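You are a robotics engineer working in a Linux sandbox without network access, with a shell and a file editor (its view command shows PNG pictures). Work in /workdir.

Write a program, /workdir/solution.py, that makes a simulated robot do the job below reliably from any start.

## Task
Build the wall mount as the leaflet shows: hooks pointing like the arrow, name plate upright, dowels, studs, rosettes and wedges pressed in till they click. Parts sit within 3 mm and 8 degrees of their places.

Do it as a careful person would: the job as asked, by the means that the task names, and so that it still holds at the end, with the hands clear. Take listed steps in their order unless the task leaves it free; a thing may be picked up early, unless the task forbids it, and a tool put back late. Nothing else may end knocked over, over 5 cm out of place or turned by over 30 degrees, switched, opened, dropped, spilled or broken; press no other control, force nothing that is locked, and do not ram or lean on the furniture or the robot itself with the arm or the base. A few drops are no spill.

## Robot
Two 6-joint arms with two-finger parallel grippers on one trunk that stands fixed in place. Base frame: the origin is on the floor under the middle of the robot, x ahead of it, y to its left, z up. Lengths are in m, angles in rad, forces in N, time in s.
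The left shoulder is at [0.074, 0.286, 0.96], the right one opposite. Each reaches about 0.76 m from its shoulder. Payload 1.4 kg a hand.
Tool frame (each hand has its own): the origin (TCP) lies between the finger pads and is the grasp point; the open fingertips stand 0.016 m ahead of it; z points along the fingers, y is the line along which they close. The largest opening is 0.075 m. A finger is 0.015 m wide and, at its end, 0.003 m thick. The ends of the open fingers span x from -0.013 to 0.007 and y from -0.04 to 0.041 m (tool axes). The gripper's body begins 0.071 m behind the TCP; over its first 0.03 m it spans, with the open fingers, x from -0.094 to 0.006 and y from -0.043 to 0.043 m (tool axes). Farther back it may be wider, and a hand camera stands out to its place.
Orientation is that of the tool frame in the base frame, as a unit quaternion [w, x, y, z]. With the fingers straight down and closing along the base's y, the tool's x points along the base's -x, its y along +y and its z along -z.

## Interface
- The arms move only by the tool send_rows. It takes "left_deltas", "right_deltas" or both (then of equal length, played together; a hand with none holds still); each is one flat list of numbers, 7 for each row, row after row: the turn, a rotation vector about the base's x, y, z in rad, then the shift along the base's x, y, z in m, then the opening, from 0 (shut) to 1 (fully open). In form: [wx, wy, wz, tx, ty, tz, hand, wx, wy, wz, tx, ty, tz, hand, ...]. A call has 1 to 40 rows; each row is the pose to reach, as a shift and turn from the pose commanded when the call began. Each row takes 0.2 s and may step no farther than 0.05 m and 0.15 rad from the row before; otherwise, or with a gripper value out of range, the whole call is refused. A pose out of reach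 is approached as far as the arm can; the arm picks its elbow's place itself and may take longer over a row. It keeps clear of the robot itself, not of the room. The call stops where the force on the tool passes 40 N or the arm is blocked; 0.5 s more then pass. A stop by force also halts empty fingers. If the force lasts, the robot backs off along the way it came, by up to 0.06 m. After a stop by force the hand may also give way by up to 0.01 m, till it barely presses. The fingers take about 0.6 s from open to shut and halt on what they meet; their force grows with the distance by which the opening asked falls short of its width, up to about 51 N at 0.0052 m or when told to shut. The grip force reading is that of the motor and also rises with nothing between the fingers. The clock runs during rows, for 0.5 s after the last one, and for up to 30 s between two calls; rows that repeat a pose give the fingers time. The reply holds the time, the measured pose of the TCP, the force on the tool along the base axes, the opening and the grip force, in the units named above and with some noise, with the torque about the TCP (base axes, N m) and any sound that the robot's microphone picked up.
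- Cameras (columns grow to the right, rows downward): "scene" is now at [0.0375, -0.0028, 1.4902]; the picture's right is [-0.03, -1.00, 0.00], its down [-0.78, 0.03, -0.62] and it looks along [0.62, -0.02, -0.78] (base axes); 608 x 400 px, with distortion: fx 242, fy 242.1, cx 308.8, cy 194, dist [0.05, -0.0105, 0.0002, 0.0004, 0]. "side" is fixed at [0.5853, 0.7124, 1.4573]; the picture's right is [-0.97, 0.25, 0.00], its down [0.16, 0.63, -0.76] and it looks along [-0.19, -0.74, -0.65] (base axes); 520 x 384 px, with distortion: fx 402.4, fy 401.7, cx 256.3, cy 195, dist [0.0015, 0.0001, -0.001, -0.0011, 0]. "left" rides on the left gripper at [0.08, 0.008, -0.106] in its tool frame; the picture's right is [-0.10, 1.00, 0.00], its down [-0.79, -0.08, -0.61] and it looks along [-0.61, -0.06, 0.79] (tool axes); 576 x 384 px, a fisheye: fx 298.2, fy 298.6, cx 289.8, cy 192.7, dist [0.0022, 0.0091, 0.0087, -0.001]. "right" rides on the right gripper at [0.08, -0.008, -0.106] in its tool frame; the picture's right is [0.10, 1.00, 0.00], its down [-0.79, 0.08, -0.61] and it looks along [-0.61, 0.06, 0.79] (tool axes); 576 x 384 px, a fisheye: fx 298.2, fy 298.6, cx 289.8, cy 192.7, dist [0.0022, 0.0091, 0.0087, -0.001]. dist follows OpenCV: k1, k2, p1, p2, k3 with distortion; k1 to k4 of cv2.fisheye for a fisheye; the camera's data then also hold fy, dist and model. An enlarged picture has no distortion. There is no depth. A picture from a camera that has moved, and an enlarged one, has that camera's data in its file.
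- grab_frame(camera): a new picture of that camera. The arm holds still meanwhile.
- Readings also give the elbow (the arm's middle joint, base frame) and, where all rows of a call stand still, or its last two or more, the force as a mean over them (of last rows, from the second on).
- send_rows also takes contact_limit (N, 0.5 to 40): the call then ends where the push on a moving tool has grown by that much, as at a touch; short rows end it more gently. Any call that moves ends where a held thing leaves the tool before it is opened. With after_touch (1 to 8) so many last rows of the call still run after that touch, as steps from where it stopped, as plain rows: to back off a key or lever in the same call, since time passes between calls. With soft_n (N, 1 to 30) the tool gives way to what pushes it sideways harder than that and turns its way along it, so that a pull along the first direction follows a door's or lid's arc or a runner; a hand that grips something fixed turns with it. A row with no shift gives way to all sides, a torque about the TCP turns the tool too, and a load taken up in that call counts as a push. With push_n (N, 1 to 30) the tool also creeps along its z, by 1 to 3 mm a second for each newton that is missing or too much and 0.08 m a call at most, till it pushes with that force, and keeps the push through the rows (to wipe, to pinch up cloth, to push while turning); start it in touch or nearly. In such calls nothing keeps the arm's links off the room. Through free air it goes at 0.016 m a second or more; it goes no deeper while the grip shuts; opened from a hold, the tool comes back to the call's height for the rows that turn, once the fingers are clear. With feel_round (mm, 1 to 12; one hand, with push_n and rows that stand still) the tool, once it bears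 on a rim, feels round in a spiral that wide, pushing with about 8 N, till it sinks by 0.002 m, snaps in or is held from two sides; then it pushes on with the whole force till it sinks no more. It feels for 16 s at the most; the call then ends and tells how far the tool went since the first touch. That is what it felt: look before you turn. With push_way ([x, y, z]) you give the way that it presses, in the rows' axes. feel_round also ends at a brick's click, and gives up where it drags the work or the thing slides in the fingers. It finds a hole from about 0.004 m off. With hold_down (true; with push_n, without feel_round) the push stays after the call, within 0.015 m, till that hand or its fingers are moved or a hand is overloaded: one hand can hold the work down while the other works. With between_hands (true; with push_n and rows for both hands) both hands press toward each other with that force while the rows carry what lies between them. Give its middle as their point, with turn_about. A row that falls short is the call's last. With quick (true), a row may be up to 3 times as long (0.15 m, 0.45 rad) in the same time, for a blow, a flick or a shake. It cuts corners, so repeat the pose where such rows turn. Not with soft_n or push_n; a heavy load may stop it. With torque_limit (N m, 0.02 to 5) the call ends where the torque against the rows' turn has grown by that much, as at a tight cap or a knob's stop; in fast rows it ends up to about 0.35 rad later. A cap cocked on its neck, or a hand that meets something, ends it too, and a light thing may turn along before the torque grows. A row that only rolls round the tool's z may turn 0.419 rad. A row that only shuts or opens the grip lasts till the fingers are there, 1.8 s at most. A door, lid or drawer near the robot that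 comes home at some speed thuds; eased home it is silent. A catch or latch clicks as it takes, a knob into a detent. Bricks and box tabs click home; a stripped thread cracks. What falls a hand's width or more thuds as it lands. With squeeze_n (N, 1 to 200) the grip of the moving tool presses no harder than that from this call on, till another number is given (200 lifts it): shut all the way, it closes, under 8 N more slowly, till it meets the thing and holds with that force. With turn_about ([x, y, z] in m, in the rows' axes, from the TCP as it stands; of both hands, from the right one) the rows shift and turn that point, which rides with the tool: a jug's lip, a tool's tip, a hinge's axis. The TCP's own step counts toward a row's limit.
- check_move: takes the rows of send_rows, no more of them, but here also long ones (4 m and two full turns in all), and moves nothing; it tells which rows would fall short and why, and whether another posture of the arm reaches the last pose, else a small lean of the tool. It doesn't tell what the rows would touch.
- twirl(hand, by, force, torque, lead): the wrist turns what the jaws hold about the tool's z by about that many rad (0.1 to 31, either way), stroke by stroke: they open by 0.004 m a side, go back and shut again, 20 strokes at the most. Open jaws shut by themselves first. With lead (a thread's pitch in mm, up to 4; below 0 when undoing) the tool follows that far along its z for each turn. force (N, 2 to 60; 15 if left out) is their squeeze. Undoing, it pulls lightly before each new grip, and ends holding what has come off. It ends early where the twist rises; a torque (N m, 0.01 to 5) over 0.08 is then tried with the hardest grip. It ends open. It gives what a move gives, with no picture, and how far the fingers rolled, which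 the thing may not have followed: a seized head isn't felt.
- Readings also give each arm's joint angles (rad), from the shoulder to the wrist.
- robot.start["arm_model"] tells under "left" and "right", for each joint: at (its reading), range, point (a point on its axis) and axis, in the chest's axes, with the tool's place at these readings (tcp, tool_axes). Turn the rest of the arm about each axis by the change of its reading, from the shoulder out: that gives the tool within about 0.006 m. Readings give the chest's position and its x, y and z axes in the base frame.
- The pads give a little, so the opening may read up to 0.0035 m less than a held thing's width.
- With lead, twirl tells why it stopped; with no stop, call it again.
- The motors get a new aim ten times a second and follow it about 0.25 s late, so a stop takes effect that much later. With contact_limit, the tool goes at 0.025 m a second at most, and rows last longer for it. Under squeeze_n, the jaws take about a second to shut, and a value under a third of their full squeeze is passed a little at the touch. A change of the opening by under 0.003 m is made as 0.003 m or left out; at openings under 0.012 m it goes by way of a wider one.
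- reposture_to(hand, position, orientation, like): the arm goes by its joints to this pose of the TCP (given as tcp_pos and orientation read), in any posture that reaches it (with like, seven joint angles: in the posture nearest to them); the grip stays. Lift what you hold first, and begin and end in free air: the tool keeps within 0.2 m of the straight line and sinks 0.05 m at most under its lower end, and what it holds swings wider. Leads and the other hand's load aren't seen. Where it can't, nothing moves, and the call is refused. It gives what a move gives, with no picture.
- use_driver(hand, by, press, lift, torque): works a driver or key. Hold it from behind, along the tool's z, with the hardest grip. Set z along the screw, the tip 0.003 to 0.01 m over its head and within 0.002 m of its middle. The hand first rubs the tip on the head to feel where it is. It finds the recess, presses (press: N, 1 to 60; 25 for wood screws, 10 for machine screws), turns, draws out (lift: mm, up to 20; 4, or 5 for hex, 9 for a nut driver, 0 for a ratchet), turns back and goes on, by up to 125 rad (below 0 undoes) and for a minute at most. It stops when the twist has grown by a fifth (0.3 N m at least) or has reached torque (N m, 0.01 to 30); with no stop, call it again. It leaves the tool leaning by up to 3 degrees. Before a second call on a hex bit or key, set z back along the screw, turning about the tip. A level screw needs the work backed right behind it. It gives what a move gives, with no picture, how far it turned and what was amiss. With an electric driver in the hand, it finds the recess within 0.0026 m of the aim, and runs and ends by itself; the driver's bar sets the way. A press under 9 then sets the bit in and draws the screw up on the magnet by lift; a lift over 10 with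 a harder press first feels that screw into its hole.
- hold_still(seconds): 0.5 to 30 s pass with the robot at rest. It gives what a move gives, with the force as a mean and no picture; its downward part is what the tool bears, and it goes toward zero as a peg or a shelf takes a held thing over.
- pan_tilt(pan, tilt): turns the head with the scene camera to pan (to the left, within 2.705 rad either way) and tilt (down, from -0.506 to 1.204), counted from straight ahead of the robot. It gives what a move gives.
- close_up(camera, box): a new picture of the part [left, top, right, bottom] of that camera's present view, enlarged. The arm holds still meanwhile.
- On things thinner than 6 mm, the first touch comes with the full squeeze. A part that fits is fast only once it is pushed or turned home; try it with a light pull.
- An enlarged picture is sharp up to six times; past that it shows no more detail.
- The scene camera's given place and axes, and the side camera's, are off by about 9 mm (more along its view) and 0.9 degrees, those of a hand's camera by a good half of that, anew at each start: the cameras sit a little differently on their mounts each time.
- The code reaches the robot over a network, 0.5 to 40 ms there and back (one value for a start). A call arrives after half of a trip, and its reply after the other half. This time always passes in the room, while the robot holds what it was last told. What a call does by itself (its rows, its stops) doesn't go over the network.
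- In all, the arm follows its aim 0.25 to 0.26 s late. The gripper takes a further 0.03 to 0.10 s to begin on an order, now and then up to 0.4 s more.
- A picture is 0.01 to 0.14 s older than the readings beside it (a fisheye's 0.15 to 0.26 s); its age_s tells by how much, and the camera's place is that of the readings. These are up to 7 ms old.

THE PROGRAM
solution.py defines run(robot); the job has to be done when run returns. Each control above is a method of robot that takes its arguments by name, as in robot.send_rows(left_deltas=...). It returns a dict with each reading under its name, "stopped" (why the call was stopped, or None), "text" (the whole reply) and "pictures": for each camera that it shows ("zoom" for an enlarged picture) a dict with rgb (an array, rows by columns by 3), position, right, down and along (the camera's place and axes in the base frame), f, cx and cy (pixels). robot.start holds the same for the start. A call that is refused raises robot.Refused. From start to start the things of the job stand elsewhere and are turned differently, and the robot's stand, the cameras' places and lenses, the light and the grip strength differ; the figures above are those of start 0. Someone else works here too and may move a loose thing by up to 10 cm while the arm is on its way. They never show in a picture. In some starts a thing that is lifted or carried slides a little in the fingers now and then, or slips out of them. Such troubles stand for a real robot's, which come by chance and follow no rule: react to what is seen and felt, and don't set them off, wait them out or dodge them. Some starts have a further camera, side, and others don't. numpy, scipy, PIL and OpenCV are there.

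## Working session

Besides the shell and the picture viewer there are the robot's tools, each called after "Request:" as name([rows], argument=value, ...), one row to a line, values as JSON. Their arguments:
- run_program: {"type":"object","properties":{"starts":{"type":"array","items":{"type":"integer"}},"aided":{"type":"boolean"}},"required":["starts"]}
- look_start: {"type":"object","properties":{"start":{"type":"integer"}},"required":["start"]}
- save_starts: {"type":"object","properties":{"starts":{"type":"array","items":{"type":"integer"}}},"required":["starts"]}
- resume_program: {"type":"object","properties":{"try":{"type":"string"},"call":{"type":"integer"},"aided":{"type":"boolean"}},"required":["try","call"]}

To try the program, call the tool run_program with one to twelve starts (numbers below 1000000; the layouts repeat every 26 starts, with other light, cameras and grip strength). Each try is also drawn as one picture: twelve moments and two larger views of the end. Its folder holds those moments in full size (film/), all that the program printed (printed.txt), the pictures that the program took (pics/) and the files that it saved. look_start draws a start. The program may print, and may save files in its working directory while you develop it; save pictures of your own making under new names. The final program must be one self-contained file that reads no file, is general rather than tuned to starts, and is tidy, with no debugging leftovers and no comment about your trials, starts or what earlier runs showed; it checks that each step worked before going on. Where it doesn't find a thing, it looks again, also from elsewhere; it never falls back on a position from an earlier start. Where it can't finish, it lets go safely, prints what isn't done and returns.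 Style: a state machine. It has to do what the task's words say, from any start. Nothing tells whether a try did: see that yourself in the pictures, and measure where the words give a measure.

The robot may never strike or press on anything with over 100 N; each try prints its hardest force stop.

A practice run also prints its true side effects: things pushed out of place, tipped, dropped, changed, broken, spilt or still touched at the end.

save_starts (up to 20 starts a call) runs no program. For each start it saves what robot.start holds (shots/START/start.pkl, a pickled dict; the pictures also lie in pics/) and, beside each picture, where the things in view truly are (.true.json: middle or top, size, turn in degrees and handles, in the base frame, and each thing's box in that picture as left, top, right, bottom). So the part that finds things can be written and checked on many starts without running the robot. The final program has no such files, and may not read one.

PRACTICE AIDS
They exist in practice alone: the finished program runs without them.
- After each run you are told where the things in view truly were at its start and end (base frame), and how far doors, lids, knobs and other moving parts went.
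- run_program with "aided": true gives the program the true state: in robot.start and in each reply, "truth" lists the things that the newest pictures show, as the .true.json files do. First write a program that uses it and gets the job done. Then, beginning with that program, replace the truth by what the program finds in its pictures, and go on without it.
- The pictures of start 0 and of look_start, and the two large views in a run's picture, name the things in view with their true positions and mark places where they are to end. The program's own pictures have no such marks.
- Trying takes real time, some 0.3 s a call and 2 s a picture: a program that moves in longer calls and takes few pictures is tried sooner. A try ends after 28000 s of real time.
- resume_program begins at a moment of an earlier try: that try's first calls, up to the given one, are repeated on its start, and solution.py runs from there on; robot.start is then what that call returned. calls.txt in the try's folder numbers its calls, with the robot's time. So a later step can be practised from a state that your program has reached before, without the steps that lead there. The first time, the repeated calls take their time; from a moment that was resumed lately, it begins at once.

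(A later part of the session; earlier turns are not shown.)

```bash
cd /workdir; cat src/70_job.py
```

```text
# ---------------------------------------------------------------- the job

State = enum.Enum("State", "PREPARE SURVEY CALIBRATE PLAN SEARCH EXAMINE APPROACH GRASP CARRY ALIGN ENTER PUSH RELEASE "
                           "CHECK PRESS DRAG RECOVER FINISH")
# Tool poses of the left hand from which its camera sees the tray: place, yaw and tilt in degrees.
CALIBRATION_POSES = [((-0.1, 0.1, 0.17), 0, 35), ((-0.08, 0.12, 0.15), -80, 10), ((-0.12, 0, 0.16), -30, 20),
                     ((-0.1, 0.25, 0.15), 60, 15), ((-0.05, 0.3, 0.14), 0, 30)]
SEARCH_POSES = [((-0.02, 0.1, 0.2), 0, 0), ((0, 0.36, 0.2), 0, 0), ((0.1, 0.3, 0.2), 0, 15),
                ((-0.1, 0.2, 0.2), -80, 0), ((-0.1, 0.45, 0.2), 60, 0)]
# How far along the line of sight, where the camera is least sure, a part is aimed off at each try to enter.
ENTRY_OFFSETS = np.array([0, 1, -1, 2, -2]) * MM
MOST_SETBACKS = 60
MOST_LAG = np.repeat([6 * MM, 1.5 * DEG], 3)


class Job:
    """The state machine. Each state is a method that returns the next state; whatever goes wrong leads to RECOVER."""

    def __init__(self, robot):
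        self.rig = Rig(robot)
        self.bench = None
        self.arm = self.part = self.transfer = self.target = self.held = None
        self.setbacks = 0.0
        self.tries = Counter()

    def run(self):
        state = State.PREPARE
        state = resumed(self, state)  # dev
        while state:
            log("==", state.name, self.part and self.part.kind.name, "%.0f s, cpu %.0f, %d MB" % (time.time() - STARTED, time.process_time(), __import__("resource").getrusage(0).ru_maxrss / 1000))  # dev
            checkpoint(self, state)  # dev
            try:
                state = getattr(self, state.name.lower())()
            except Exception as trouble:
                self.note(f"{state.name.lower()}: {trouble}")
                if not isinstance(trouble, Trouble): log("CRASH", __import__("traceback").format_exc())  # dev
                state = None if state is State.FINISH else State.RECOVER if self.bench else State.FINISH
            if state and self.setbacks > MOST_SETBACKS + (0 if self.held is None else 5):
                state = State.FINISH

    def note(self, setback):
        print(setback)
        self.setbacks += 1

    # ------------------------------------------------------------ looking

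    def look(self, pressing=False):
        held = [] if self.held is None else [(self.part.kind.shape, self.held)]
        return self.rig.look(self.arm, self.bench.things(self.part if held else None), held, pressing)

    def fingers_in(self, view):
        """The gripper's shape and pose in a view of the hand's camera."""
        return gripper_shape(round(self.arm.gap / MM)), view.pose @ inverse(self.arm.mount)

    def hiding(self, view, part):
        """What may hide a part in a view of the hand's camera: the fingers, the tray, and other parts."""
        near = [other for other in self.bench.parts if other is not part
                and np.linalg.norm(other.middle - view.eye) < np.linalg.norm(part.middle - view.eye) + 0.1]
        return [self.fingers_in(view), (TRAY, np.eye(4)), *shapes_of(near)]

    def shows(self, view, part):
        return share_shown(view, part.kind.shape, part.pose, self.hiding(view, part)) > 0.35

    def refit(self, part, wide, earlier=()):
        """Finds a part that stands by itself anew in a view of the hand's camera. Returns whether it is there."""
        close, others = self.rig.look_closely(self.arm, wide, part), self.hiding(wide, part)
        support, T = fit_at_rest(part, close, others, earlier)
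        log("refit", part.kind.name, short(difference(T, part.pose)), support, "at", (T[:3, 3] / MM).round(1))  # dev
        snap("refit", close, [(part.kind.shape, T)], others=others)  # dev
        if support < (0.35 if earlier else max(0.48 - 0.04 * self.bench.doubted(part.kind), 0.33)):
            return False
        part.pose, part.seen_closely, part.doubtful = T, True, False
        return True

    def look_at_held(self, pressing=False):
        """Finds the part in the fingers anew, unless other parts hide it, and sets its pose. Returns the wide view."""
        if abs(self.held_width() - self.transfer.width) > 3 * MM:
            raise Trouble(f"the fingers are {self.arm.gap / MM:.1f} mm apart, which is not the part's width")
        view, part = self.look(pressing), self.part
        shape, tool, others = part.kind.shape, self.fingers_in(view)[1], self.hiding(view, part)
        part.pose = tool @ self.held
        shown = share_shown(view, shape, part.pose, others) / (share_shown(view, shape, part.pose, others[:2]) + 0.01)
        if shown < 0.48:
            log("held hidden", shown, "at", (part.pose[:3, 3] / MM).round(1))  # dev
            return view
        close = self.rig.look_closely(self.arm, view, part)
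        support, T = fit_in_fingers(close, shape, part.pose, tool, others, 0.05 + 0.3 * (1 - shown))
        log("held", short(difference(inverse(tool) @ T, self.held)), support, shown, "at", (T[:3, 3] / MM).round(1), "axis", (T[:2, 2] / DEG).round(1))  # dev
        snap("held", close, [(part.kind.shape, T)], others=others)  # dev
        if support > 0.35:
            part.pose, self.held = T, inverse(tool) @ T
        elif not pressing:
            raise Trouble(f"the {part.kind.name} does not show in the fingers as it should")
        return view

    def held_width(self):
        return self.arm.gap + 1.5 * MM

    def look_from(self, arm, place, yaw, tilt):
        """Takes the arm to a pose that is given for the left hand. Returns its camera's view, or None."""
        self.take(arm)
        arm.opening = 1.0
        T = tool_pose(np.multiply(place, (1, arm.side, 1)), yaw * DEG * arm.side, tilt * DEG)
        self.rig.travel(arm, arm.within_reach(T), self.bench.relief())
        if not arm.mount_known:
            self.rig.find_fingers(arm)
        return self.look() if arm.mount_known else None

    def take_stock(self, view, around, reach, hints=()):
        """Takes stock of the parts within that distance of a point, by a view of the hand's camera."""
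        flat = mosaic([view], *(around[:2, None] + (-reach, reach)), grain=0.5 * MM)
        self.bench.take_stock(flat, [self.fingers_in(view)], hints)

    def look_around(self, view):
        """Looks for the part in the rest of this view, since it is not where it was taken to be."""
        part, bench = self.part, self.bench
        self.note(f"The {part.kind.name} is not where it was taken to be.")
        bench.parts.remove(part)
        bench.doubts.append(part)
        missing = bench.missing(part.kind)
        self.take_stock(view, part.middle, 0.16, [part.middle])
        return State.PLAN if bench.missing(part.kind) < missing else State.SURVEY

    def check_guides(self, view):
        """Makes sure that the parts through and along which the held one is to go are in their places."""
        for guide in self.bench.guides_of(self.target.place):
            if self.shows(view, guide):
                T, weights = fit_pose([view], guide.kind.shape, guide.pose, likely_moves(1 * MM, 1e-5, 1e-4, 1 * DEG),
                                      self.hiding(view, guide), (4 * MM, 2 * MM, 0.8 * MM))
                log("guide", guide.kind.name, short(difference(T, guide.place.pose)), len(weights), weights.mean())  # dev
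                if weights.mean() > 0.25:
                    guide.pose = guide.pose if guide.kind is HOOK else T
                elif not self.tries[guide, self.target.place]:
                    self.tries[guide, self.target.place] += 1
                    raise Trouble(f"the {guide.kind.name} does not show in its place")

    # ------------------------------------------------------------ moving

    def take(self, arm):
        """Makes this the working arm, with the other one out of its way."""
        self.arm = arm
        for other in self.rig.arms:
            if other is not arm:
                self.rig.park(other, self.bench.relief)

    def goal(self):
        """The pose in which the held part is to be let go."""
        place = self.target.place
        return nudged(self.target.pose, self.bench.play_at(place)) if place else self.target.pose

    def over_mouth(self, height):
        """The held part's pose at that height over the one in which it begins to enter."""
        goal, place = self.goal(), self.target.place
        if place:
            return shifted(goal, place.mouth(height)[:3, 3] - self.target.pose[:3, 3])
        depth = -self.bench.relief(self.part).grown(2).clearance(apply(goal, self.part.kind.shape.skin))
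        return shifted(goal, EZ * (max(depth, 0) + height))

    def choose_release(self, places):
        """Plans anew where to let go of the part as it now lies in the fingers."""
        target = plan_release(self.transfer, self.held, places, self.bench.surroundings(self.part))
        if target is None:
            raise Trouble(f"there is no room to put the {self.part.kind.name} down as it is held")
        self.target = target
        self.setbacks += 0.25
        log("release at", self.target.pose[:3, 3] / MM, lean(self.target.tool), bool(self.target.place))  # dev
        return State.CARRY

    def press_down(self, tool, clicks):
        for force in (17, 24, 30) if clicks else (2,):
            self.rig.bear(self.arm, tool, force)
            if self.rig.clicked:
                break

    def let_go(self, play):
        """Opens the fingers and draws them back from the part."""
        self.held = None
        self.rig.glide(self.arm, self.arm.tool @ pose(-EZ * self.transfer.retreat), wait=2,
                       opening=min((self.transfer.width + 2 * play) / FULL_GAP, 1.0))

    def set_down(self):
        """Lowers what the hand holds till it meets something, and lets it go."""
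        arm = self.arm
        room = self.bench.relief(self.part).clearance(apply(arm.tool, hand_points(arm.gap)))
        self.rig.glide(arm, shifted(arm.aim, -EZ * max(room - 2 * MM, 0)), stride=3 * MM, contact_limit=8)
        self.let_go(4 * MM)

    def hover(self, arm, gap, goal):
        """Brings the fingers, with that gap, to a pose just over a part, steering by the camera."""
        self.take(arm)
        arm.opening = gap / FULL_GAP
        self.rig.travel(arm, arm.raised(goal, goal[2, 3] + 0.025), self.bench.relief())
        self.look()
        for _ in range(3):
            if self.rig.creep(arm, goal, EZ * 8 * MM, contact_limit=15):
                raise Trouble(f"the fingers met something above the {self.part.kind.name}")
            self.look()
            arm.lag = np.clip(difference(arm.aim, arm.tool), -MOST_LAG, MOST_LAG)
            log("miss", short(difference(arm.tool, goal)))  # dev
            if np.linalg.norm((arm.tool - goal)[:2, 3]) < 0.8 * MM:
                break
        self.rig.clicked = False

    def clicked_into(self, place):
        return place and place.clicks and self.rig.clicked

    def after_push(self):
        """A click tells that the part is home; without one, it takes a look."""
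        if not self.clicked_into(self.part.place):
            return State.CHECK
        self.part.pose, self.part.home = self.part.place.pose, True
        log("placed", self.part.kind.name, "clicked")  # dev
        return State.SURVEY

    # ------------------------------------------------------------ states

    def prepare(self):
        """Finds the tray and the leaflet with the head camera."""
        if self.bench is None:
            for arm in self.rig.arms:
                self.rig.follow(arm, [arm.parked])
        for pan, tilt in ((0.0, 1.0), (0.1, 0.9), (-0.1, 1.1)):
            self.rig.call("pan_tilt", pan=pan, tilt=tilt)
            if self.rig.find_tray():
                self.bench = Bench(self.rig.arms[0].base, find_leaflet(self.rig.head), self.bench and self.bench.parts)
                return State.SURVEY
        raise Trouble("the tray is not to be seen")

    def survey(self):
        """Takes stock of the parts with the head camera."""
        self.part = None
        self.take(None)
        view = self.rig.overview()
        if view is None:
            self.note("The tray is not where it was seen.")
            return State.PREPARE
        self.bench.take_stock(view)
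        return State.PLAN if all(arm.calibrated for arm in self.rig.arms) else State.CALIBRATE

    def calibrate(self):
        """Learns how each arm's readings err, from views of the tray."""
        for arm in self.rig.arms:
            for lookout in CALIBRATION_POSES * 2:
                if not arm.calibrated:
                    self.look_from(arm, *lookout)
            if not arm.calibrated:
                raise Trouble(f"the {arm.hand} hand's camera does not find the tray or the fingers")
        return State.PLAN

    def plan(self):
        """Chooses the part to be dealt with next, and what to do with it."""
        bench, places = self.bench, self.bench.open_places()
        self.transfer = None
        self.part = next((part for part in bench.parts if part.doubtful), None)
        if self.part:
            return State.EXAMINE
        bench.settle()
        self.part = next((part for part in bench.parts if part.place and not part.home), None)
        if self.part:
            return State.PRESS
        if places and give_up(self, places[0].kind): return State.PLAN  # dev
        if not places:
            return State.FINISH
        if not bench.loose(places[0].kind):
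            return State.SEARCH
        self.transfer = bench.next_transfer(places, self.rig.arms)
        if self.transfer is None:
            self.part = min(bench.loose(places[0].kind), key=lambda part: part.seen_closely)
            return State.DRAG if self.part.seen_closely else State.EXAMINE
        self.part, self.target = self.transfer.part, self.transfer.target
        self.part.pose = self.transfer.source.pose
        self.setbacks += 0 if self.target.place else 0.25
        log("plan", self.transfer.arm.hand, self.transfer.cost, "width", self.transfer.width / MM, *[(lean(s.tool), s.play / MM, (s.pose[:3, 3] / MM).round(1)) for s in (self.transfer.source, self.target)], "grip", (inverse(self.part.pose) @ self.transfer.source.tool)[:3, 3] / MM)  # dev
        return State.APPROACH

    def search(self):
        """Looks for a missing part with a hand's camera, from another pose each time."""
        kind = self.bench.open_places()[0].kind
        sweep, turn = divmod(self.tries["search", kind], len(SEARCH_POSES))
        self.tries["search", kind] += 1
        if sweep == 4:
            self.note(f"No loose {kind.name} is to be seen.")
            return State.FINISH
        view = self.look_from(self.rig.arms[sweep % 2], *SEARCH_POSES[turn])
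        self.take_stock(view, self.arm.tool[:3, 3], 0.25)
        return State.SURVEY if turn == len(SEARCH_POSES) - 1 else State.PLAN

    def examine(self):
        """Takes a hand's camera to where it sees the part well."""
        self.tries["examine", self.part] += 1
        self.setbacks += 0.25
        found = plan_look(self.part, self.rig.arms, self.bench.surroundings())
        if found is None or self.tries["examine", self.part] > 8:
            self.part.seen_closely, self.part.doubtful = True, False
            return State.PLAN
        arm, tool = found
        log("examine", arm.hand, lean(tool), tool[:3, 3] / MM)  # dev
        self.take(arm)
        arm.opening = 1.0
        self.rig.travel(arm, tool, self.bench.relief())
        return State.CHECK

    def approach(self):
        """Comes down to the part in two steps, and finds it anew at each."""
        arm, part, source = self.transfer.arm, self.part, self.transfer.source
        self.take(arm)
        behind = inverse(source.pose) @ source.tool @ pose(-EZ * self.transfer.retreat)
        arm.opening = min((self.transfer.width + 2 * source.play) / FULL_GAP, 1.0)
        T = part.pose @ behind
        self.rig.travel(arm, arm.raised(T, T[2, 3] + 0.05), self.bench.relief())
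        view = self.look()
        if not self.shows(view, part):
            if not part.seen_closely:
                return State.EXAMINE
        elif not self.refit(part, view):
            return self.look_around(view)
        if self.bench.place_taken_by(part):
            return State.CHECK
        far, turn = apart(part.pose, source.pose)
        if far > 4 * MM or turn > 8 * DEG:
            self.setbacks += 0.25
            return State.PLAN
        T = part.pose
        if self.rig.glide(arm, T @ behind, contact_limit=20):
            raise Trouble("the hand met something above the part")
        near = self.look()
        if self.shows(near, part) and not self.refit(part, near, [view]):
            return self.look_around(near)
        if apart(part.pose, T)[0] > 4 * MM:
            raise Trouble(f"the {part.kind.name} has moved")
        return State.GRASP

    def grasp(self):
        """Brings the fingers round the part, shuts them, and looks how it lies between them."""
        arm, part = self.arm, self.part
        grip = inverse(self.transfer.source.pose) @ self.transfer.source.tool
        goal = part.pose @ grip
        for attempt in range(3):
            if self.rig.creep(arm, goal, -goal[:3, 2] * 7 * MM if attempt else None, contact_limit=15):
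                raise Trouble(f"the fingers met something beside the {part.kind.name}")
            self.look()
            miss = apart(arm.tool, goal)[0]
            log("miss", short(difference(arm.tool, goal)))  # dev
            if miss < 1.4 * MM:
                break
            arm.lag = np.clip(difference(arm.aim, arm.tool), -3 * MM, 3 * MM)
        if miss > 3 * MM:
            raise Trouble(f"the fingers stay {miss / MM:.0f} mm short of their place on the {part.kind.name}")
        self.rig.set_gap(arm, 0)
        if abs(self.held_width() - self.transfer.width) > 3 * MM:
            self.let_go(self.transfer.source.play)
            part.doubtful = True
            raise Trouble(f"the fingers did not shut on the {part.kind.name} as planned")
        self.held = pinched(inverse(arm.tool) @ part.pose, grip)
        self.tries["recover"] = 0
        self.look_at_held(pressing=True)
        return State.CARRY

    def carry(self):
        """Takes the part over its target, high enough for the camera to see it past the other parts."""
        arm, relief, skin = self.arm, self.bench.relief(self.part), self.part.kind.shape.skin
        poses = shifted(self.over_mouth(14 * MM), np.outer(np.arange(4) * 15 * MM, EZ))
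        tools = poses @ inverse(self.held)
        sights = [relief.openness(tool[None, :3] @ CAMERA, apply(T, skin[::7]))[0] for T, tool in zip(poses, tools)]
        best = (np.minimum(sights, 0.85) - (arm.margin(tools) < 0.05)).argmax()
        DROP[0] = True  # dev
        self.rig.travel(arm, tools[best], relief, apply(self.held, skin[::len(skin) // 300 + 1]),
                        leaving=[arm.raised(arm.tool, arm.tool[2, 3] + 0.022)])
        self.tries["enter"] = 0
        return State.ALIGN

    def align(self):
        """Brings the part down to just over its mouth, steering by the camera."""
        arm, place = self.arm, self.target.place
        sideways = np.cross(EZ, unit(arm.tool[:3, 3] - arm.shoulder))
        back = EZ * 8 * MM + sideways * np.copysign(3 * MM, -sideways[0])
        for attempt in range(7):
            view = self.look_at_held()
            far, turn = apart(self.target.pose @ inverse(self.held), self.target.tool)
            if far > 3.5 * MM or turn > 4 * DEG:
                return self.choose_release(self.bench.open_places() if place else [])
            if place and attempt < 2:
                self.check_guides(view)
            sight = unit((self.part.middle - view.eye) * (1, 1, 0))
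            goal = shifted(self.over_mouth(3 * MM), sight * ENTRY_OFFSETS[self.tries["enter"]])
            miss = difference(self.part.pose, goal)
            log("miss", short(miss))  # dev
            if attempt == 6 or attempt and fits_mouth(self.part.kind, miss, (0.85 + 0.15 * attempt) * (1 if place else 2)):
                break
            if attempt:
                arm.lag = np.clip(arm.lag + 0.8 * (difference(arm.aim, arm.tool) - arm.lag), -MOST_LAG, MOST_LAG)
            if self.rig.creep(arm, goal @ inverse(self.held), back, contact_limit=12):
                raise Trouble(f"the hand or the {self.part.kind.name} met something on the way down")
        arm.lag = difference(arm.aim, arm.tool)
        self.rig.clicked = False
        return State.ENTER

    def enter(self):
        """Lowers the part gently as far as it goes without a push, and looks whether it went in."""
        arm, part, place = self.arm, self.part, self.target.place
        rim = place.last_rim if place else self.over_mouth(0)[2, 3]
        low = max(self.goal()[2, 3], place.pose[2, 3] + 4 * MM if place and place.clicks else -1)
        if rim - low < 3 * MM:
            return State.PUSH
        self.rig.glide(arm, shifted(arm.aim, EZ * (low - MM - part.pose[2, 3])), stride=1.5 * MM, contact_limit=12)
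        self.look_at_held(pressing=True)
        if part.pose[2, 3] < rim - 2.2 * MM:
            return State.PUSH
        log("BLOCKED")  # dev
        self.rig.glide(arm, shifted(arm.tool, EZ * (self.over_mouth(10 * MM) - part.pose)[2, 3]), stride=3 * MM)
        self.tries["enter"] += 1
        if self.tries["enter"] == len(ENTRY_OFFSETS):
            raise Trouble(f"the {part.kind.name} does not go in")
        return State.ALIGN

    def push(self):
        """Takes the part all the way down, harder each time until it clicks."""
        place, goal = self.target.place, self.goal()
        clicks = place and place.clicks and goal[2, 3] < place.pose[2, 3] + MM
        self.press_down(goal @ inverse(self.held), clicks)
        if not self.clicked_into(place):
            self.look_at_held(pressing=True)
            if not clicks and self.part.pose[2, 3] > goal[2, 3] + 3 * MM:
                raise Trouble(f"the {self.part.kind.name} stops short")
        return State.RELEASE

    def release(self):
        self.let_go(self.target.play)
        self.part.place = self.target.place
        if self.part.place:
            self.part.pose = self.part.place.nearest(self.part.pose)
        return self.after_push()

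    def check(self):
        """Looks how the part has come to rest."""
        part = self.part
        view = self.look()
        if not self.shows(view, part):
            self.bench.failures.append(self.arm.tool)
            return State.EXAMINE
        untouched = part.doubtful
        if not self.refit(part, view):
            return self.look_around(view)
        place = part.place or self.bench.place_taken_by(part)
        if place and place.takes(part.pose):
            part.place, part.pose = place, place.nearest(part.pose)
            down = part.pose[2, 3] < place.pose[2, 3] + 1.5 * MM
            part.home = down and (not place.clicks or self.tries["press", place] >= 2)
            log("placed", part.kind.name, short(difference(part.pose, place.pose)), "home", part.home)  # dev
        elif place:
            self.note(f"The {part.kind.name} is off its place.")
            part.place, part.home = None, False
        return State.PLAN if untouched or part.place and not part.home else State.SURVEY

    def press(self):
        """Presses a part home with a fingertip."""
        part, place = self.part, self.part.place
        self.tries["press", place] += 1
        gap, proud = 8 * MM * (part.kind is WEDGE), max(part.pose[2, 3] - place.pose[2, 3], 0)
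        top = apply(part.pose, EZ * part.kind.shape.corners[:, 2].max()) - EZ * proud
        found = plan_touch(top, gap, self.rig.arms, self.bench.surroundings(part))
        if found is None or self.tries["press", place] > 6:
            self.note(f"The {part.kind.name} cannot be pressed home.")
            return State.FINISH
        arm, down = found
        log("press", arm.hand, lean(down), down[:3, 3] / MM)  # dev
        self.hover(arm, gap, shifted(down, EZ * (proud + 3 * MM)))
        self.press_down(down, True)
        self.rig.glide(arm, shifted(down, EZ * (proud + 0.03)))
        return self.after_push()

    def drag(self):
        """Draws a part that no hand can take as it lies into the open, with a fingertip."""
        self.note(f"No hand can take the {self.part.kind.name} as it lies.")
        self.tries["drag"] += 1
        found = plan_drag(self.part, self.rig.arms, self.bench.surroundings(self.part))
        if found is None or self.tries["drag"] > 8:
            return State.FINISH
        arm, down, stroke = found
        log("drag", arm.hand, lean(down), down[:3, 3] / MM, stroke / MM)  # dev
        self.hover(arm, 0.0, shifted(down, EZ * 3 * MM))
        self.rig.bear(arm, down, 4, stroke)
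        self.rig.glide(arm, shifted(down, stroke + EZ * 0.03))
        self.part.seen_closely = False
        return State.SURVEY

    def recover(self):
        """Finds a safe way to be rid of what the hand holds, and goes back to looking."""
        arm, part = self.arm, self.part
        if arm and part:
            self.bench.failures.append(arm.tool)
        if self.held is None:
            return State.SURVEY
        self.tries["recover"] += 1
        for guide in self.bench.guides_of(self.target.place) if self.target.place else ():
            guide.doubtful = True
        self.rig.set_gap(arm, 0)
        if arm.gap < 2 * MM:
            print(f"The {part.kind.name} has left the fingers.")
            self.held, part.pose, part.seen_closely = None, self.transfer.source.pose, False
            self.bench.failures.append(self.transfer.source.tool)
            return State.SURVEY
        self.transfer = self.transfer._replace(width=self.held_width())
        if self.tries["recover"] < 3:
            return self.choose_release([])
        part.seen_closely = False
        self.set_down()
        return State.SURVEY

    def finish(self):
        """Tells what is left undone, and takes the hands away."""
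        parts = self.bench.parts if self.bench else []
        left = Counter(place.kind.name for place in PLACES if not any(p.place is place and p.home for p in parts))
        inspect(self)  # dev
        print("Not done: " + ", ".join(f"{count} x {name}" for name, count in left.items()) if left else "Done.")
        if self.held is not None:
            self.set_down()
        if self.bench:
            self.take(None)
        return None


def run(robot):
    Job(robot).run()
```

```bash
cd /workdir; cat src/00_head.py src/05_dev.py src/10_poses.py; cat src/60_rig.py
```

```text
"""Builds the wall mount of the leaflet with two arms."""
import enum
import functools
import itertools
from collections import Counter, namedtuple
from types import SimpleNamespace

import cv2
import numpy as np
from scipy.ndimage import median_filter
from scipy.optimize import least_squares
from scipy.spatial import ConvexHull, cKDTree
from scipy.spatial.transform import Rotation

MM = 0.001
DEG = np.pi / 180
EX, EY, EZ = np.eye(3)
HANDS = ("left", "right")
import pickle, time, os  # dev
np.set_printoptions(precision=3, suppress=True, linewidth=220)  # dev
LOG = [None]  # dev
def log(*a):  # dev
    if LOG[0] is None: LOG[0] = open("log.txt", "w", buffering=1) if "runs" in os.getcwd() else __import__("sys").stdout  # dev
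    __import__('builtins').print(*[round(float(v), 3) if isinstance(v, (float, np.floating)) else v for v in a], file=LOG[0])  # dev
def short(d): return "[%s | %s]" % (" ".join("%.1f" % v for v in d[:3] * 1000), " ".join("%.1f" % v for v in d[3:] / DEG))  # dev
CALLS = [0]; TRUTH = [None]; FAULTS = np.random.default_rng(); DROP = [False]  # dev
def inject(rig, arm, poses):  # dev
    """Practice only: lets the part fall somewhere along a carry, as a slip would."""  # dev
    wanted, DROP[0] = DROP[0], False  # dev
    if not wanted or not os.path.exists("/workdir/inject.txt") or FAULTS.random() > float(open("/workdir/inject.txt").read()): return False  # dev
    k = min(int(FAULTS.uniform(0.3, 0.95) * len(poses)), len(poses) - 3, 37); log("INJECT at row", k, "of", len(poses))  # dev
    steps = difference(np.array(poses[:k + 2]), arm.commanded)  # dev
    rig.call("send_rows", **{arm.hand + "_deltas": np.c_[steps[:, 3:], steps[:, :3], np.r_[np.zeros(k), [min(1, arm.gap / FULL_GAP + .15)] * 2]].ravel().tolist()})  # dev
    arm.commanded = arm.read; rig.set_gap(arm, 0); return True  # dev
def trace(control, arguments, rig):  # dev
    CALLS[0] += 1; r = rig.reply  # dev
    if r.get("truth") and arguments.get("camera") == "scene" and control == "grab_frame": TRUTH[0] = r["truth"]  # dev
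    if control in ("grab_frame", "close_up"): return log("  #%d" % CALLS[0], control, arguments["camera"])  # dev
    extra = [l for l in r["text"].split("\n") if not l.startswith(("left", "right", "chest", "head", "clock", "truth", "stops so far"))]  # dev
    for a in rig.arms:  # dev
        rows = arguments.get(a.hand + "_deltas")  # dev
        if rows: log("  #%d t%.0f" % (CALLS[0], r["clock"]), a.hand, len(rows) // 7, {k: (np.round(v, 2).tolist()) for k, v in arguments.items() if "deltas" not in k} or "", "at", (a.pose_at(a.q)[:3, 3] * 1000).round(1), "F", r[a.hand + "_wrist_force"], "gap %.1f/%.0f" % (a.gap * 1000, r[a.hand + "_grip_force"]), *[e[:150] for e in extra[:2]])  # dev
STARTED = time.time()  # dev
SAID = []  # dev
def print(*a, **k):  # dev
    if "runs" not in os.getcwd(): return __import__("builtins").print(*a, **k)  # dev
    log("SAY", *a); SAID.append(a)  # dev
    if str(a[0]).startswith(("Done", "Not done")): __import__("builtins").print(*a, "said", len(SAID) - 1, "calls", CALLS[0], "%.0f s" % (time.time() - STARTED))  # dev
BEFORE = {}  # dev
def give_up(job, kind):  # dev
    limit = float(open("/workdir/limit.txt").read()) if os.path.exists("/workdir/limit.txt") else 99  # dev
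    if job.setbacks - BEFORE.setdefault(kind, job.setbacks) < limit: return False  # dev
    log("GIVE UP", kind.name); STAGES[:] = [s for s in STAGES if s[0].kind is not kind and kind not in s[0].guides]; return True  # dev
def lean(T): return "%+.0f/%.0f" % (np.arccos(-T[2, 2]) / DEG * np.sign(-T[2, 0] + 1e-9), np.arctan2(-T[0, 1], T[1, 1]) / DEG)  # dev
def snap(tag, view, items, scale=None, others=()):  # dev
    if "runs" not in os.getcwd(): return  # dev
    os.makedirs("dbg", exist_ok=True)  # dev
    scale = scale or (2 if view.fisheye else 1)  # dev
    im = cv2.resize(view.rgb, None, fx=scale, fy=scale, interpolation=cv2.INTER_CUBIC)  # dev
    for s, T in items:  # dev
        for u in view.project(outline(view, s, T, others).points):  # dev
            cv2.circle(im, (int((u[0] + .5) * scale * 16 - 8), int((u[1] + .5) * scale * 16 - 8)), 16, (0, 255, 0), -1, cv2.LINE_AA, 4)  # dev
    cv2.imwrite("dbg/%04d_%s.jpg" % (CALLS[0], tag), im[:, :, ::-1], [cv2.IMWRITE_JPEG_QUALITY, 85])  # dev
    if tag != "stock":  # dev
        names = {id(k.shape): k.name for k in KINDS} | {id(TRAY): "tray", id(LEAFLET): "leaflet"}  # dev
        named = lambda L: [(names.get(id(s)) or round(float(np.abs(s.corners[:, 1]).min() * 2000)), T) for s, T in L]  # dev
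        with open("fits.pkl", "ab") as f: pickle.dump(dict(call=CALLS[0], tag=tag, shot=view.shot, pose=view.pose, items=named(items), others=named(others)), f)  # dev
class Keeper(pickle.Pickler):  # dev
    def persistent_id(self, o):  # dev
        if isinstance(o, Kind): return ("kind", KINDS.index(o))  # dev
        if isinstance(o, Place): return ("place", PLACES.index(o))  # dev
        if isinstance(o, Arm): return ("arm", HANDS.index(o.hand))  # dev
        if isinstance(o, Part): return ("part", id(o), KINDS.index(o.kind), o.pose, o.place and PLACES.index(o.place), o.home, o.seen_closely, o.doubtful)  # dev
def checkpoint(job, state):  # dev
    if "runs" not in os.getcwd() or job.bench is None: return  # dev
    b = job.bench; tr = job.transfer and tuple(job.transfer._replace(source=tuple(job.transfer.source), target=tuple(job.transfer.target)))  # dev
    d = dict(state=state.name, call=CALLS[0], parts=b.parts, failures=b.failures, doubts=b.doubts, truth=TRUTH[0], leaflet=b.leaflet[0][1], head=job.rig.head.pose, shot=job.rig.head.picture, clicked=job.rig.clicked,  # dev
             arms=[{k: v for k, v in a.__dict__.items() if k != "linkage"} for a in job.rig.arms], arm=job.arm, part=job.part, transfer=tr, target=job.target and tuple(job.target), held=job.held, tries=dict(job.tries), setbacks=job.setbacks)  # dev
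    with open("states.pkl", "ab") as f: Keeper(f).dump(d)  # dev
def load_state(job, folder, call, state=None):  # dev
    made = {}  # dev
    class Loader(pickle.Unpickler):  # dev
        def persistent_load(self, p):  # dev
            if p[0] == "part":  # dev
                part = made.setdefault(p[1], Part(KINDS[p[2]], p[3])); part.pose, part.place, part.home, part.seen_closely = p[3], None if p[4] is None else PLACES[p[4]], p[5], p[6]; part.doubtful = len(p) > 7 and p[7]  # dev
                return part  # dev
            return {"kind": KINDS, "place": PLACES, "arm": job.rig.arms}[p[0]][p[1]]  # dev
    with open(folder + "/states.pkl", "rb") as f:  # dev
        while True:  # dev
            made.clear(); d = Loader(f).load()  # dev
            if d["call"] == call and state in (None, d["state"]): break  # dev
    for a, k in zip(job.rig.arms, d["arms"]): a.__dict__.update(k)  # dev
    job.rig.head = View({**d["shot"], "rgb": np.zeros((400, 608, 3), np.uint8)}); job.rig.head.pose = d["head"]; job.rig.clicked = d["clicked"]  # dev
    job.bench = Bench(job.rig.arms[0].base, d["leaflet"]); job.bench.parts, job.bench.failures, job.bench.doubts, TRUTH[0] = d["parts"], d["failures"], d.get("doubts", []), d.get("truth")  # dev
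    t = d["transfer"]; job.transfer = t and Transfer(*t[:4], Station(*t[4]), Station(*t[5]), *t[6:])  # dev
    job.arm, job.part, job.target, job.held, job.tries, job.setbacks = d["arm"], d["part"], d["target"] and Station(*d["target"]), d["held"], Counter(d.get("tries", {})), d.get("setbacks", 0)  # dev
    CALLS[0] = call  # dev
    return State[d["state"]]  # dev
def resumed(job, state):  # dev
    if not os.path.exists("/workdir/resume.txt"): return state  # dev
    folder, call, *name = open("/workdir/resume.txt").read().split(); os.remove("/workdir/resume.txt")  # dev
    return load_state(job, "/workdir/runs/" + folder, int(call), *name)  # dev
def inspect(job):  # dev
    if job.held is not None or job.bench is None or os.path.exists("/workdir/noinspect.txt"): return  # dev
    for arm in job.rig.arms:  # dev
        view = job.look_from(arm, (-0.02, 0.06, 0.15), 0, 10)  # dev
        for part in job.bench.parts:  # dev
            if part.place and part.middle[1] * arm.side > -0.01 and job.shows(view, part):  # dev
                s, T = fit_at_rest(part, job.rig.look_closely(arm, view, part), job.hiding(view, part), [view]); log("   final", part.kind.name, short(difference(T, part.place.pose)), s)  # dev
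# ---------------------------------------------------------------- poses

def unit(v):
    v = np.asarray(v, float)
    return v / np.maximum(np.linalg.norm(v, axis=-1, keepdims=True), 1e-12)


def rotation(vector):
    vector = np.asarray(vector, float)
    return cv2.Rodrigues(vector)[0] if vector.ndim == 1 else Rotation.from_rotvec(vector).as_matrix()


def pose(position=(0, 0, 0), R=np.eye(3)):
    T = np.zeros(np.broadcast_shapes(np.shape(position)[:-1], R.shape[:-2]) + (4, 4))
    T[..., :3, :3], T[..., :3, 3], T[..., 3, 3] = R, position, 1
    return T


def flat_pose(x, y, z, yaw=0.0):
    return pose((x, y, z), rotation(EZ * yaw))


def tool_pose(position, yaw=0.0, tilt=0.0):
    """Fingers down with the camera on the robot's side, then leaning forward by tilt and turned by yaw."""
    return pose(position, rotation(EZ * yaw) @ rotation(-EY * tilt) @ np.diag([-1.0, 1, -1]))


def inverse(T):
    back = T[..., :3, :3].swapaxes(-1, -2)
    return pose(-(back @ T[..., :3, 3:])[..., 0], back)


def apply(T, points):
    return np.asarray(points) @ T[..., :3, :3].swapaxes(-1, -2) + (T[:3, 3] if T.ndim == 2 else T[..., None, :3, 3])


def shifted(T, by):
    return pose(T[..., :3, 3] + by, T[..., :3, :3])


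def nudged(T, step, pivot=None):
    """T after a shift step[:3] and a turn step[3:] about the pivot (its own origin if left out)."""
    R = rotation(step[3:])
    pivot = T[:3, 3] if pivot is None else pivot
    return pose(pivot + R @ (T[:3, 3] - pivot) + step[:3], R @ T[:3, :3])


def difference(A, B):
    """The shift and turn that lead from pose B to pose A."""
    turn = Rotation.from_matrix(A[..., :3, :3] @ B[..., :3, :3].swapaxes(-1, -2)).as_rotvec()
    return np.concatenate([A[..., :3, 3] - B[..., :3, 3], turn], -1)


def apart(A, B):
    """The distance and the angle between two poses."""
    step = difference(A, B)
    return np.linalg.norm(step[..., :3], axis=-1), np.linalg.norm(step[..., 3:], axis=-1)


def between(A, B, share):
    return nudged(A, difference(B, A) * share)


def yaw_of(T):
    return np.arctan2(T[1, 0], T[0, 0])


def wrapped(angle):
    return (angle + np.pi) % (2 * np.pi) - np.pi
# ---------------------------------------------------------------- the robot's controls

class Trouble(Exception):
    """A step did not go as planned; the message tells what was seen or felt."""


class Rig:
    """Moves the arms and takes pictures, in the work frame."""

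    def __init__(self, robot):
        self.robot = robot
        self.arms = [Arm(hand) for hand in HANDS]
        self.reply = robot.start
        self.head = None
        self.clicked = False
        for arm in self.arms:
            if "left_tcp_pos" not in robot.start: continue  # dev
            arm.take_readings(robot.start)
            arm.commanded = arm.read

    def call(self, control, **arguments):
        self.reply = getattr(self.robot, control)(**arguments)
        for arm in self.arms:
            if arm.hand + "_tcp_pos" in self.reply:
                arm.take_readings(self.reply)
        sounds = " ".join(line for line in self.reply["text"].splitlines() if line.startswith("heard"))
        self.clicked |= "snap" in sounds or "click" in sounds
        trace(control, arguments, self)  # dev
        return self.reply

    def send(self, arm, poses, opening=None, **options):
        """Runs through commanded poses of the base frame, one a row. Returns why it stopped, or None."""
        arm.opening = arm.opening if opening is None else opening
        if inject(self, arm, poses): return "the held thing left the tool"  # dev
        for first in range(0, len(poses), 40):
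            batch = np.array(poses[first:first + 40])
            steps = difference(batch, arm.commanded)
            rows = np.c_[steps[:, 3:], steps[:, :3], np.full(len(steps), arm.opening)]
            stopped = self.call("send_rows", **{arm.hand + "_deltas": rows.ravel().tolist()}, **options)["stopped"]
            arm.commanded = arm.read if stopped else batch[-1]
            log("     lag", short(difference(batch[-1], arm.read)))  # dev
            if stopped:
                return stopped
        return None

    def follow(self, arm, path, stride=0.04, rest=0, wait=0, **options):
        """Runs through a list of joint readings, in rows of about that length, with still rows before and after."""
        poses, last = [arm.commanded] * wait, arm.linkage.joints(arm.commanded)
        for q in path:
            fine = arm.linkage.chain(np.linspace(last, q, 9))[2]
            far, turn = apart(fine[1:], fine[:-1])
            count = int(np.ceil(8 * max(far.max() / stride, turn.max() / min(stride * 5, 0.14), 1e-3)))
            poses += list(arm.linkage.chain(np.linspace(last, q, count + 1)[1:])[2])
            last = q
        return self.send(arm, poses + poses[-1:] * rest, **options)

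    def glide(self, arm, *poses, stride=0.01, rest=2, **options):
        """Moves the tool through these poses in straight lines. Returns why it stopped, or None."""
        path = [q for A, B in zip((arm.aim, *poses), poses) for q in arm.straight(A, B, stride)]
        return self.follow(arm, path, rest=rest, **options)

    def creep(self, arm, goal, back=None, **options):
        """Eases the tool in to a goal, after backing off from it by that shift. The joints then lag much alike each time."""
        goal = nudged(goal, arm.lag)
        starts = [arm.aim] if back is None else [shifted(goal, back)] * 2
        far = apart(starts[0], goal)[0]
        steps = [between(goal, starts[0], left / far) for left in np.array([8, 5.5, 3.5, 2, 1, 0.4]) * MM if left < far]
        return self.glide(arm, *starts[1:], *starts[1:], *steps, goal, **options)

    def bear(self, arm, goal, force, stroke=np.zeros(3)):
        """Takes the tool to a goal, presses straight down there with that force through a stroke, and eases off again."""
        goal = nudged(goal, arm.lag)
        path, along = arm.straight(arm.aim, goal, 2 * MM), arm.straight(goal, shifted(goal, stroke), 3 * MM)
        rising, falling = ((0.2, 0.4, 0.6, 0.75, 0.9, 1), (1, 0.6, 0.2, 0)) if force > 8 else ((0.5, 1), (0,))
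        path += [arm.bearing(path[-1], force * share) for share in rising] + [arm.bearing(q, force) for q in along]
        path += [arm.bearing(along[-1], force * share) for share in falling]
        self.follow(arm, path, rest=2, contact_limit=min(force + 14, 36))

    def travel(self, arm, goal, relief, load=None, room=0.015, leaving=()):
        """Moves the tool through the leaving poses, then over the relief to the goal; load lists what it holds."""
        cloud = np.vstack([hand_points(arm.gap), *([] if load is None else [load])])
        relief, arm.commanded = relief.grown(8), arm.read
        poses = [arm.aim, *leaving]
        for height in np.arange(0.03, 0.32, 0.01):
            ends = arm.raised(poses[-1], height), arm.raised(goal, height)
            tools = arm.pose_at(np.linspace(*arm.joints_for(np.array(ends)), 50))
            if min(relief.clearance(points).min() for points in (apply(tools, cloud), wrist_points(tools))) > room:
                break
        path = [q for A, B in zip(poses, poses[1:]) for q in arm.straight(A, B, 0.01)]
        path += arm.straight(poses[-1], ends[0], 0.02) + [arm.joints_for(ends[0]), arm.joints_for(ends[1])]
        arm.offset = arm.lag = np.zeros(6)
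        path += [path[-1]] + arm.straight(ends[1], goal, 0.02)
        stopped = self.follow(arm, path, rest=2)
        if stopped or apart(arm.tool, goal)[0] > 0.012:
            raise Trouble(f"the {arm.hand} hand did not get through: {stopped or 'it fell short'}")

    def park(self, arm, relief_of):
        if np.abs(arm.q - arm.parked).max() > 0.05:
            self.travel(arm, arm.pose_at(arm.parked), relief_of(), room=0.03)

    def set_gap(self, arm, gap, **options):
        self.send(arm, [arm.commanded] * 2, opening=min(gap / FULL_GAP, 1.0), **options)

    def picture(self, camera, box=None):
        if box is None:
            return View(self.call("grab_frame", camera=camera)["pictures"][camera])
        return View(self.call("close_up", camera=camera, box=[int(v) for v in box])["pictures"]["zoom"])

    def close_up(self, camera, wide, points, least):
        """An enlarged picture of these points of a wide one, no smaller than so many of its pixels."""
        pixels = wide.project(points)
        low, high = pixels.min(0), pixels.max(0)
        half = np.minimum(np.maximum((high - low) / 2, least / 2), wide.size / 2)
        middle = np.clip((low + high) / 2, half, wide.size - half)
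        view = self.picture(camera, np.r_[middle - half, middle + half])
        view.pose = wide.pose
        return view

    def look_closely(self, arm, wide, part):
        """A close-up of a part from where the hand's camera took this wide picture; that one itself for a long part."""
        shape = part.kind.shape
        if shape.size > 0.1:
            return wide
        view = self.close_up(arm.hand, wide, apply(part.pose, shape.middle + (shape.corners - shape.middle) * 1.5), 64)
        view.faint = 0.07
        return view

    def find_tray(self):
        """Sets the work frame by the head camera. Returns whether the tray was found."""
        wide = self.picture("scene")
        wide.pose = inverse(flat_pose(0.52, 0, 0.751)) @ wide.told
        likeness, seen = tray_likeness(wide), wide.pose
        tries = [flat_pose(x, y, 0, yaw) @ seen for x in np.arange(-0.2, 0.2, 0.02)
                 for y in np.arange(-0.24, 0.25, 0.02) for yaw in np.arange(-3, 4) * 5 * DEG]
        wide.pose = max(tries, key=likeness)
        likeness, seen = tray_likeness(wide), wide.pose
        step, _ = search(lambda x: likeness(nudged(seen, x, np.zeros(3))), np.repeat([0.012, 0.02], 3))
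        wide.pose = nudged(seen, step, np.zeros(3))
        locate_camera([wide], TRAY, reaches=(4, 2))
        views = [self.close_up("scene", wide, box_corners(MAT[:2], y, [0]), 60) for y in ((-0.42, 0), (0, 0.42))]
        _, weights = locate_camera(views, TRAY, reaches=(8, 4, 2))
        base = views[0].pose @ inverse(views[0].told)
        wide.pose = base @ wide.told
        self.head = wide
        origin = inverse(base)[:3, 3]
        for arm in self.arms:
            arm.base = inverse(flat_pose(*origin, -yaw_of(base)))
        log("tray", origin, yaw_of(base) / DEG, weights.mean())  # dev
        return weights.mean() > 0.4

    def find_fingers(self, arm):
        """Measures how the hand's camera sits, if the fingers show well enough."""
        views, gaps = [self.picture(arm.hand)], [arm.gap]
        for gap in (0.055, 0.03):
            self.set_gap(arm, gap)
            views.append(self.picture(arm.hand, (190, 125, 390, 258)))
            gaps.append(arm.gap)
        self.set_gap(arm, FULL_GAP)
        for view in views:
            view.pose = inverse(arm.read) @ view.told
        arm.mount, support = find_mount(views, gaps)
        log("mount", arm.hand, difference(arm.mount, inverse(arm.read) @ views[0].told) * 1000, support)  # dev
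        arm.mount_known = support > 0.45

    def overview(self):
        """A view straight down on the table, joined from enlarged pictures of the head camera; None without the tray."""
        boxes = [box_corners((-0.24, 0.2), (y - 0.165, y + 0.165), [0]) for y in (-0.39, -0.13, 0.13, 0.39)]
        views = [self.close_up("scene", self.head, box, 60) for box in boxes]
        wide = self.picture("scene")
        if not self.follow_tray(views):
            return None
        for view in [wide] + views:
            view.pose = self.head.pose
        return mosaic([wide] + views, (-0.26, 0.3), (-0.62, 0.62))

    def follow_tray(self, views):
        """Lets the work frame go along with the tray if it has slid. Returns whether these views show the tray."""
        T, weights = fit_pose(views, TRAY, np.eye(4), likely_moves(5 * MM, 1e-6, 1e-6, 1 * DEG), (), (8 * MM, 4 * MM, 2 * MM))
        far, turn = apart(T, np.eye(4))
        log("tray at", short(difference(T, np.eye(4))), weights.mean())  # dev
        if far + 0.3 * turn > 1.5 * MM and weights.mean() > 0.4:
            self.head.pose = inverse(T) @ self.head.pose
            for arm in self.arms:
                arm.base = inverse(T) @ arm.base
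        return weights.mean() > 0.3

    def look(self, arm, things=(), held=(), pressing=False):
        """A picture of the hand's camera, placed by the tray in it, or by the readings where the tray doesn't show.

        Things and held list (shape, pose) pairs that may hide the tray, the latter in the tool frame.
        """
        view = self.picture(arm.hand)
        expected = arm.tool @ arm.mount
        carried = [(gripper_shape(round(arm.gap / MM)), np.eye(4)), *held]
        known = arm.calibrated
        for rough in (False, True) if known else (True,):
            view.pose = expected
            if rough:
                likeness = tray_likeness(view, [(s, arm.tool @ T) for s, T in carried])
                spread = np.repeat([0.004, 0.015] if known else [0.012, 0.05], 3)
                view.pose = nudged(expected, search(lambda x: likeness(nudged(expected, x)), spread)[0])
            others = [*things, *((s, view.pose @ inverse(arm.mount) @ T) for s, T in carried)]
            information, weights = locate_camera([view], TRAY, others, (8, 4, 2.5), *((0.003, 0.015) if known else ()))
            seen = view.pose @ inverse(arm.mount)
            log("look", arm.hand, rough, len(weights), weights.mean(), short(difference(seen, arm.tool)))  # dev
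            if len(weights) > 60 and weights.mean() > 0.45 and (not known or apart(seen, arm.tool)[0] < 0.012):
                if not pressing:
                    if np.trace(np.linalg.inv(information + np.eye(6))[:3, :3]) < (0.7 * MM) ** 2:
                        arm.learn(seen)
                    arm.offset = difference(seen, arm.pose_at(arm.q))
                return view
            if len(weights) <= 60:
                break
        view.pose = expected
        return view
```

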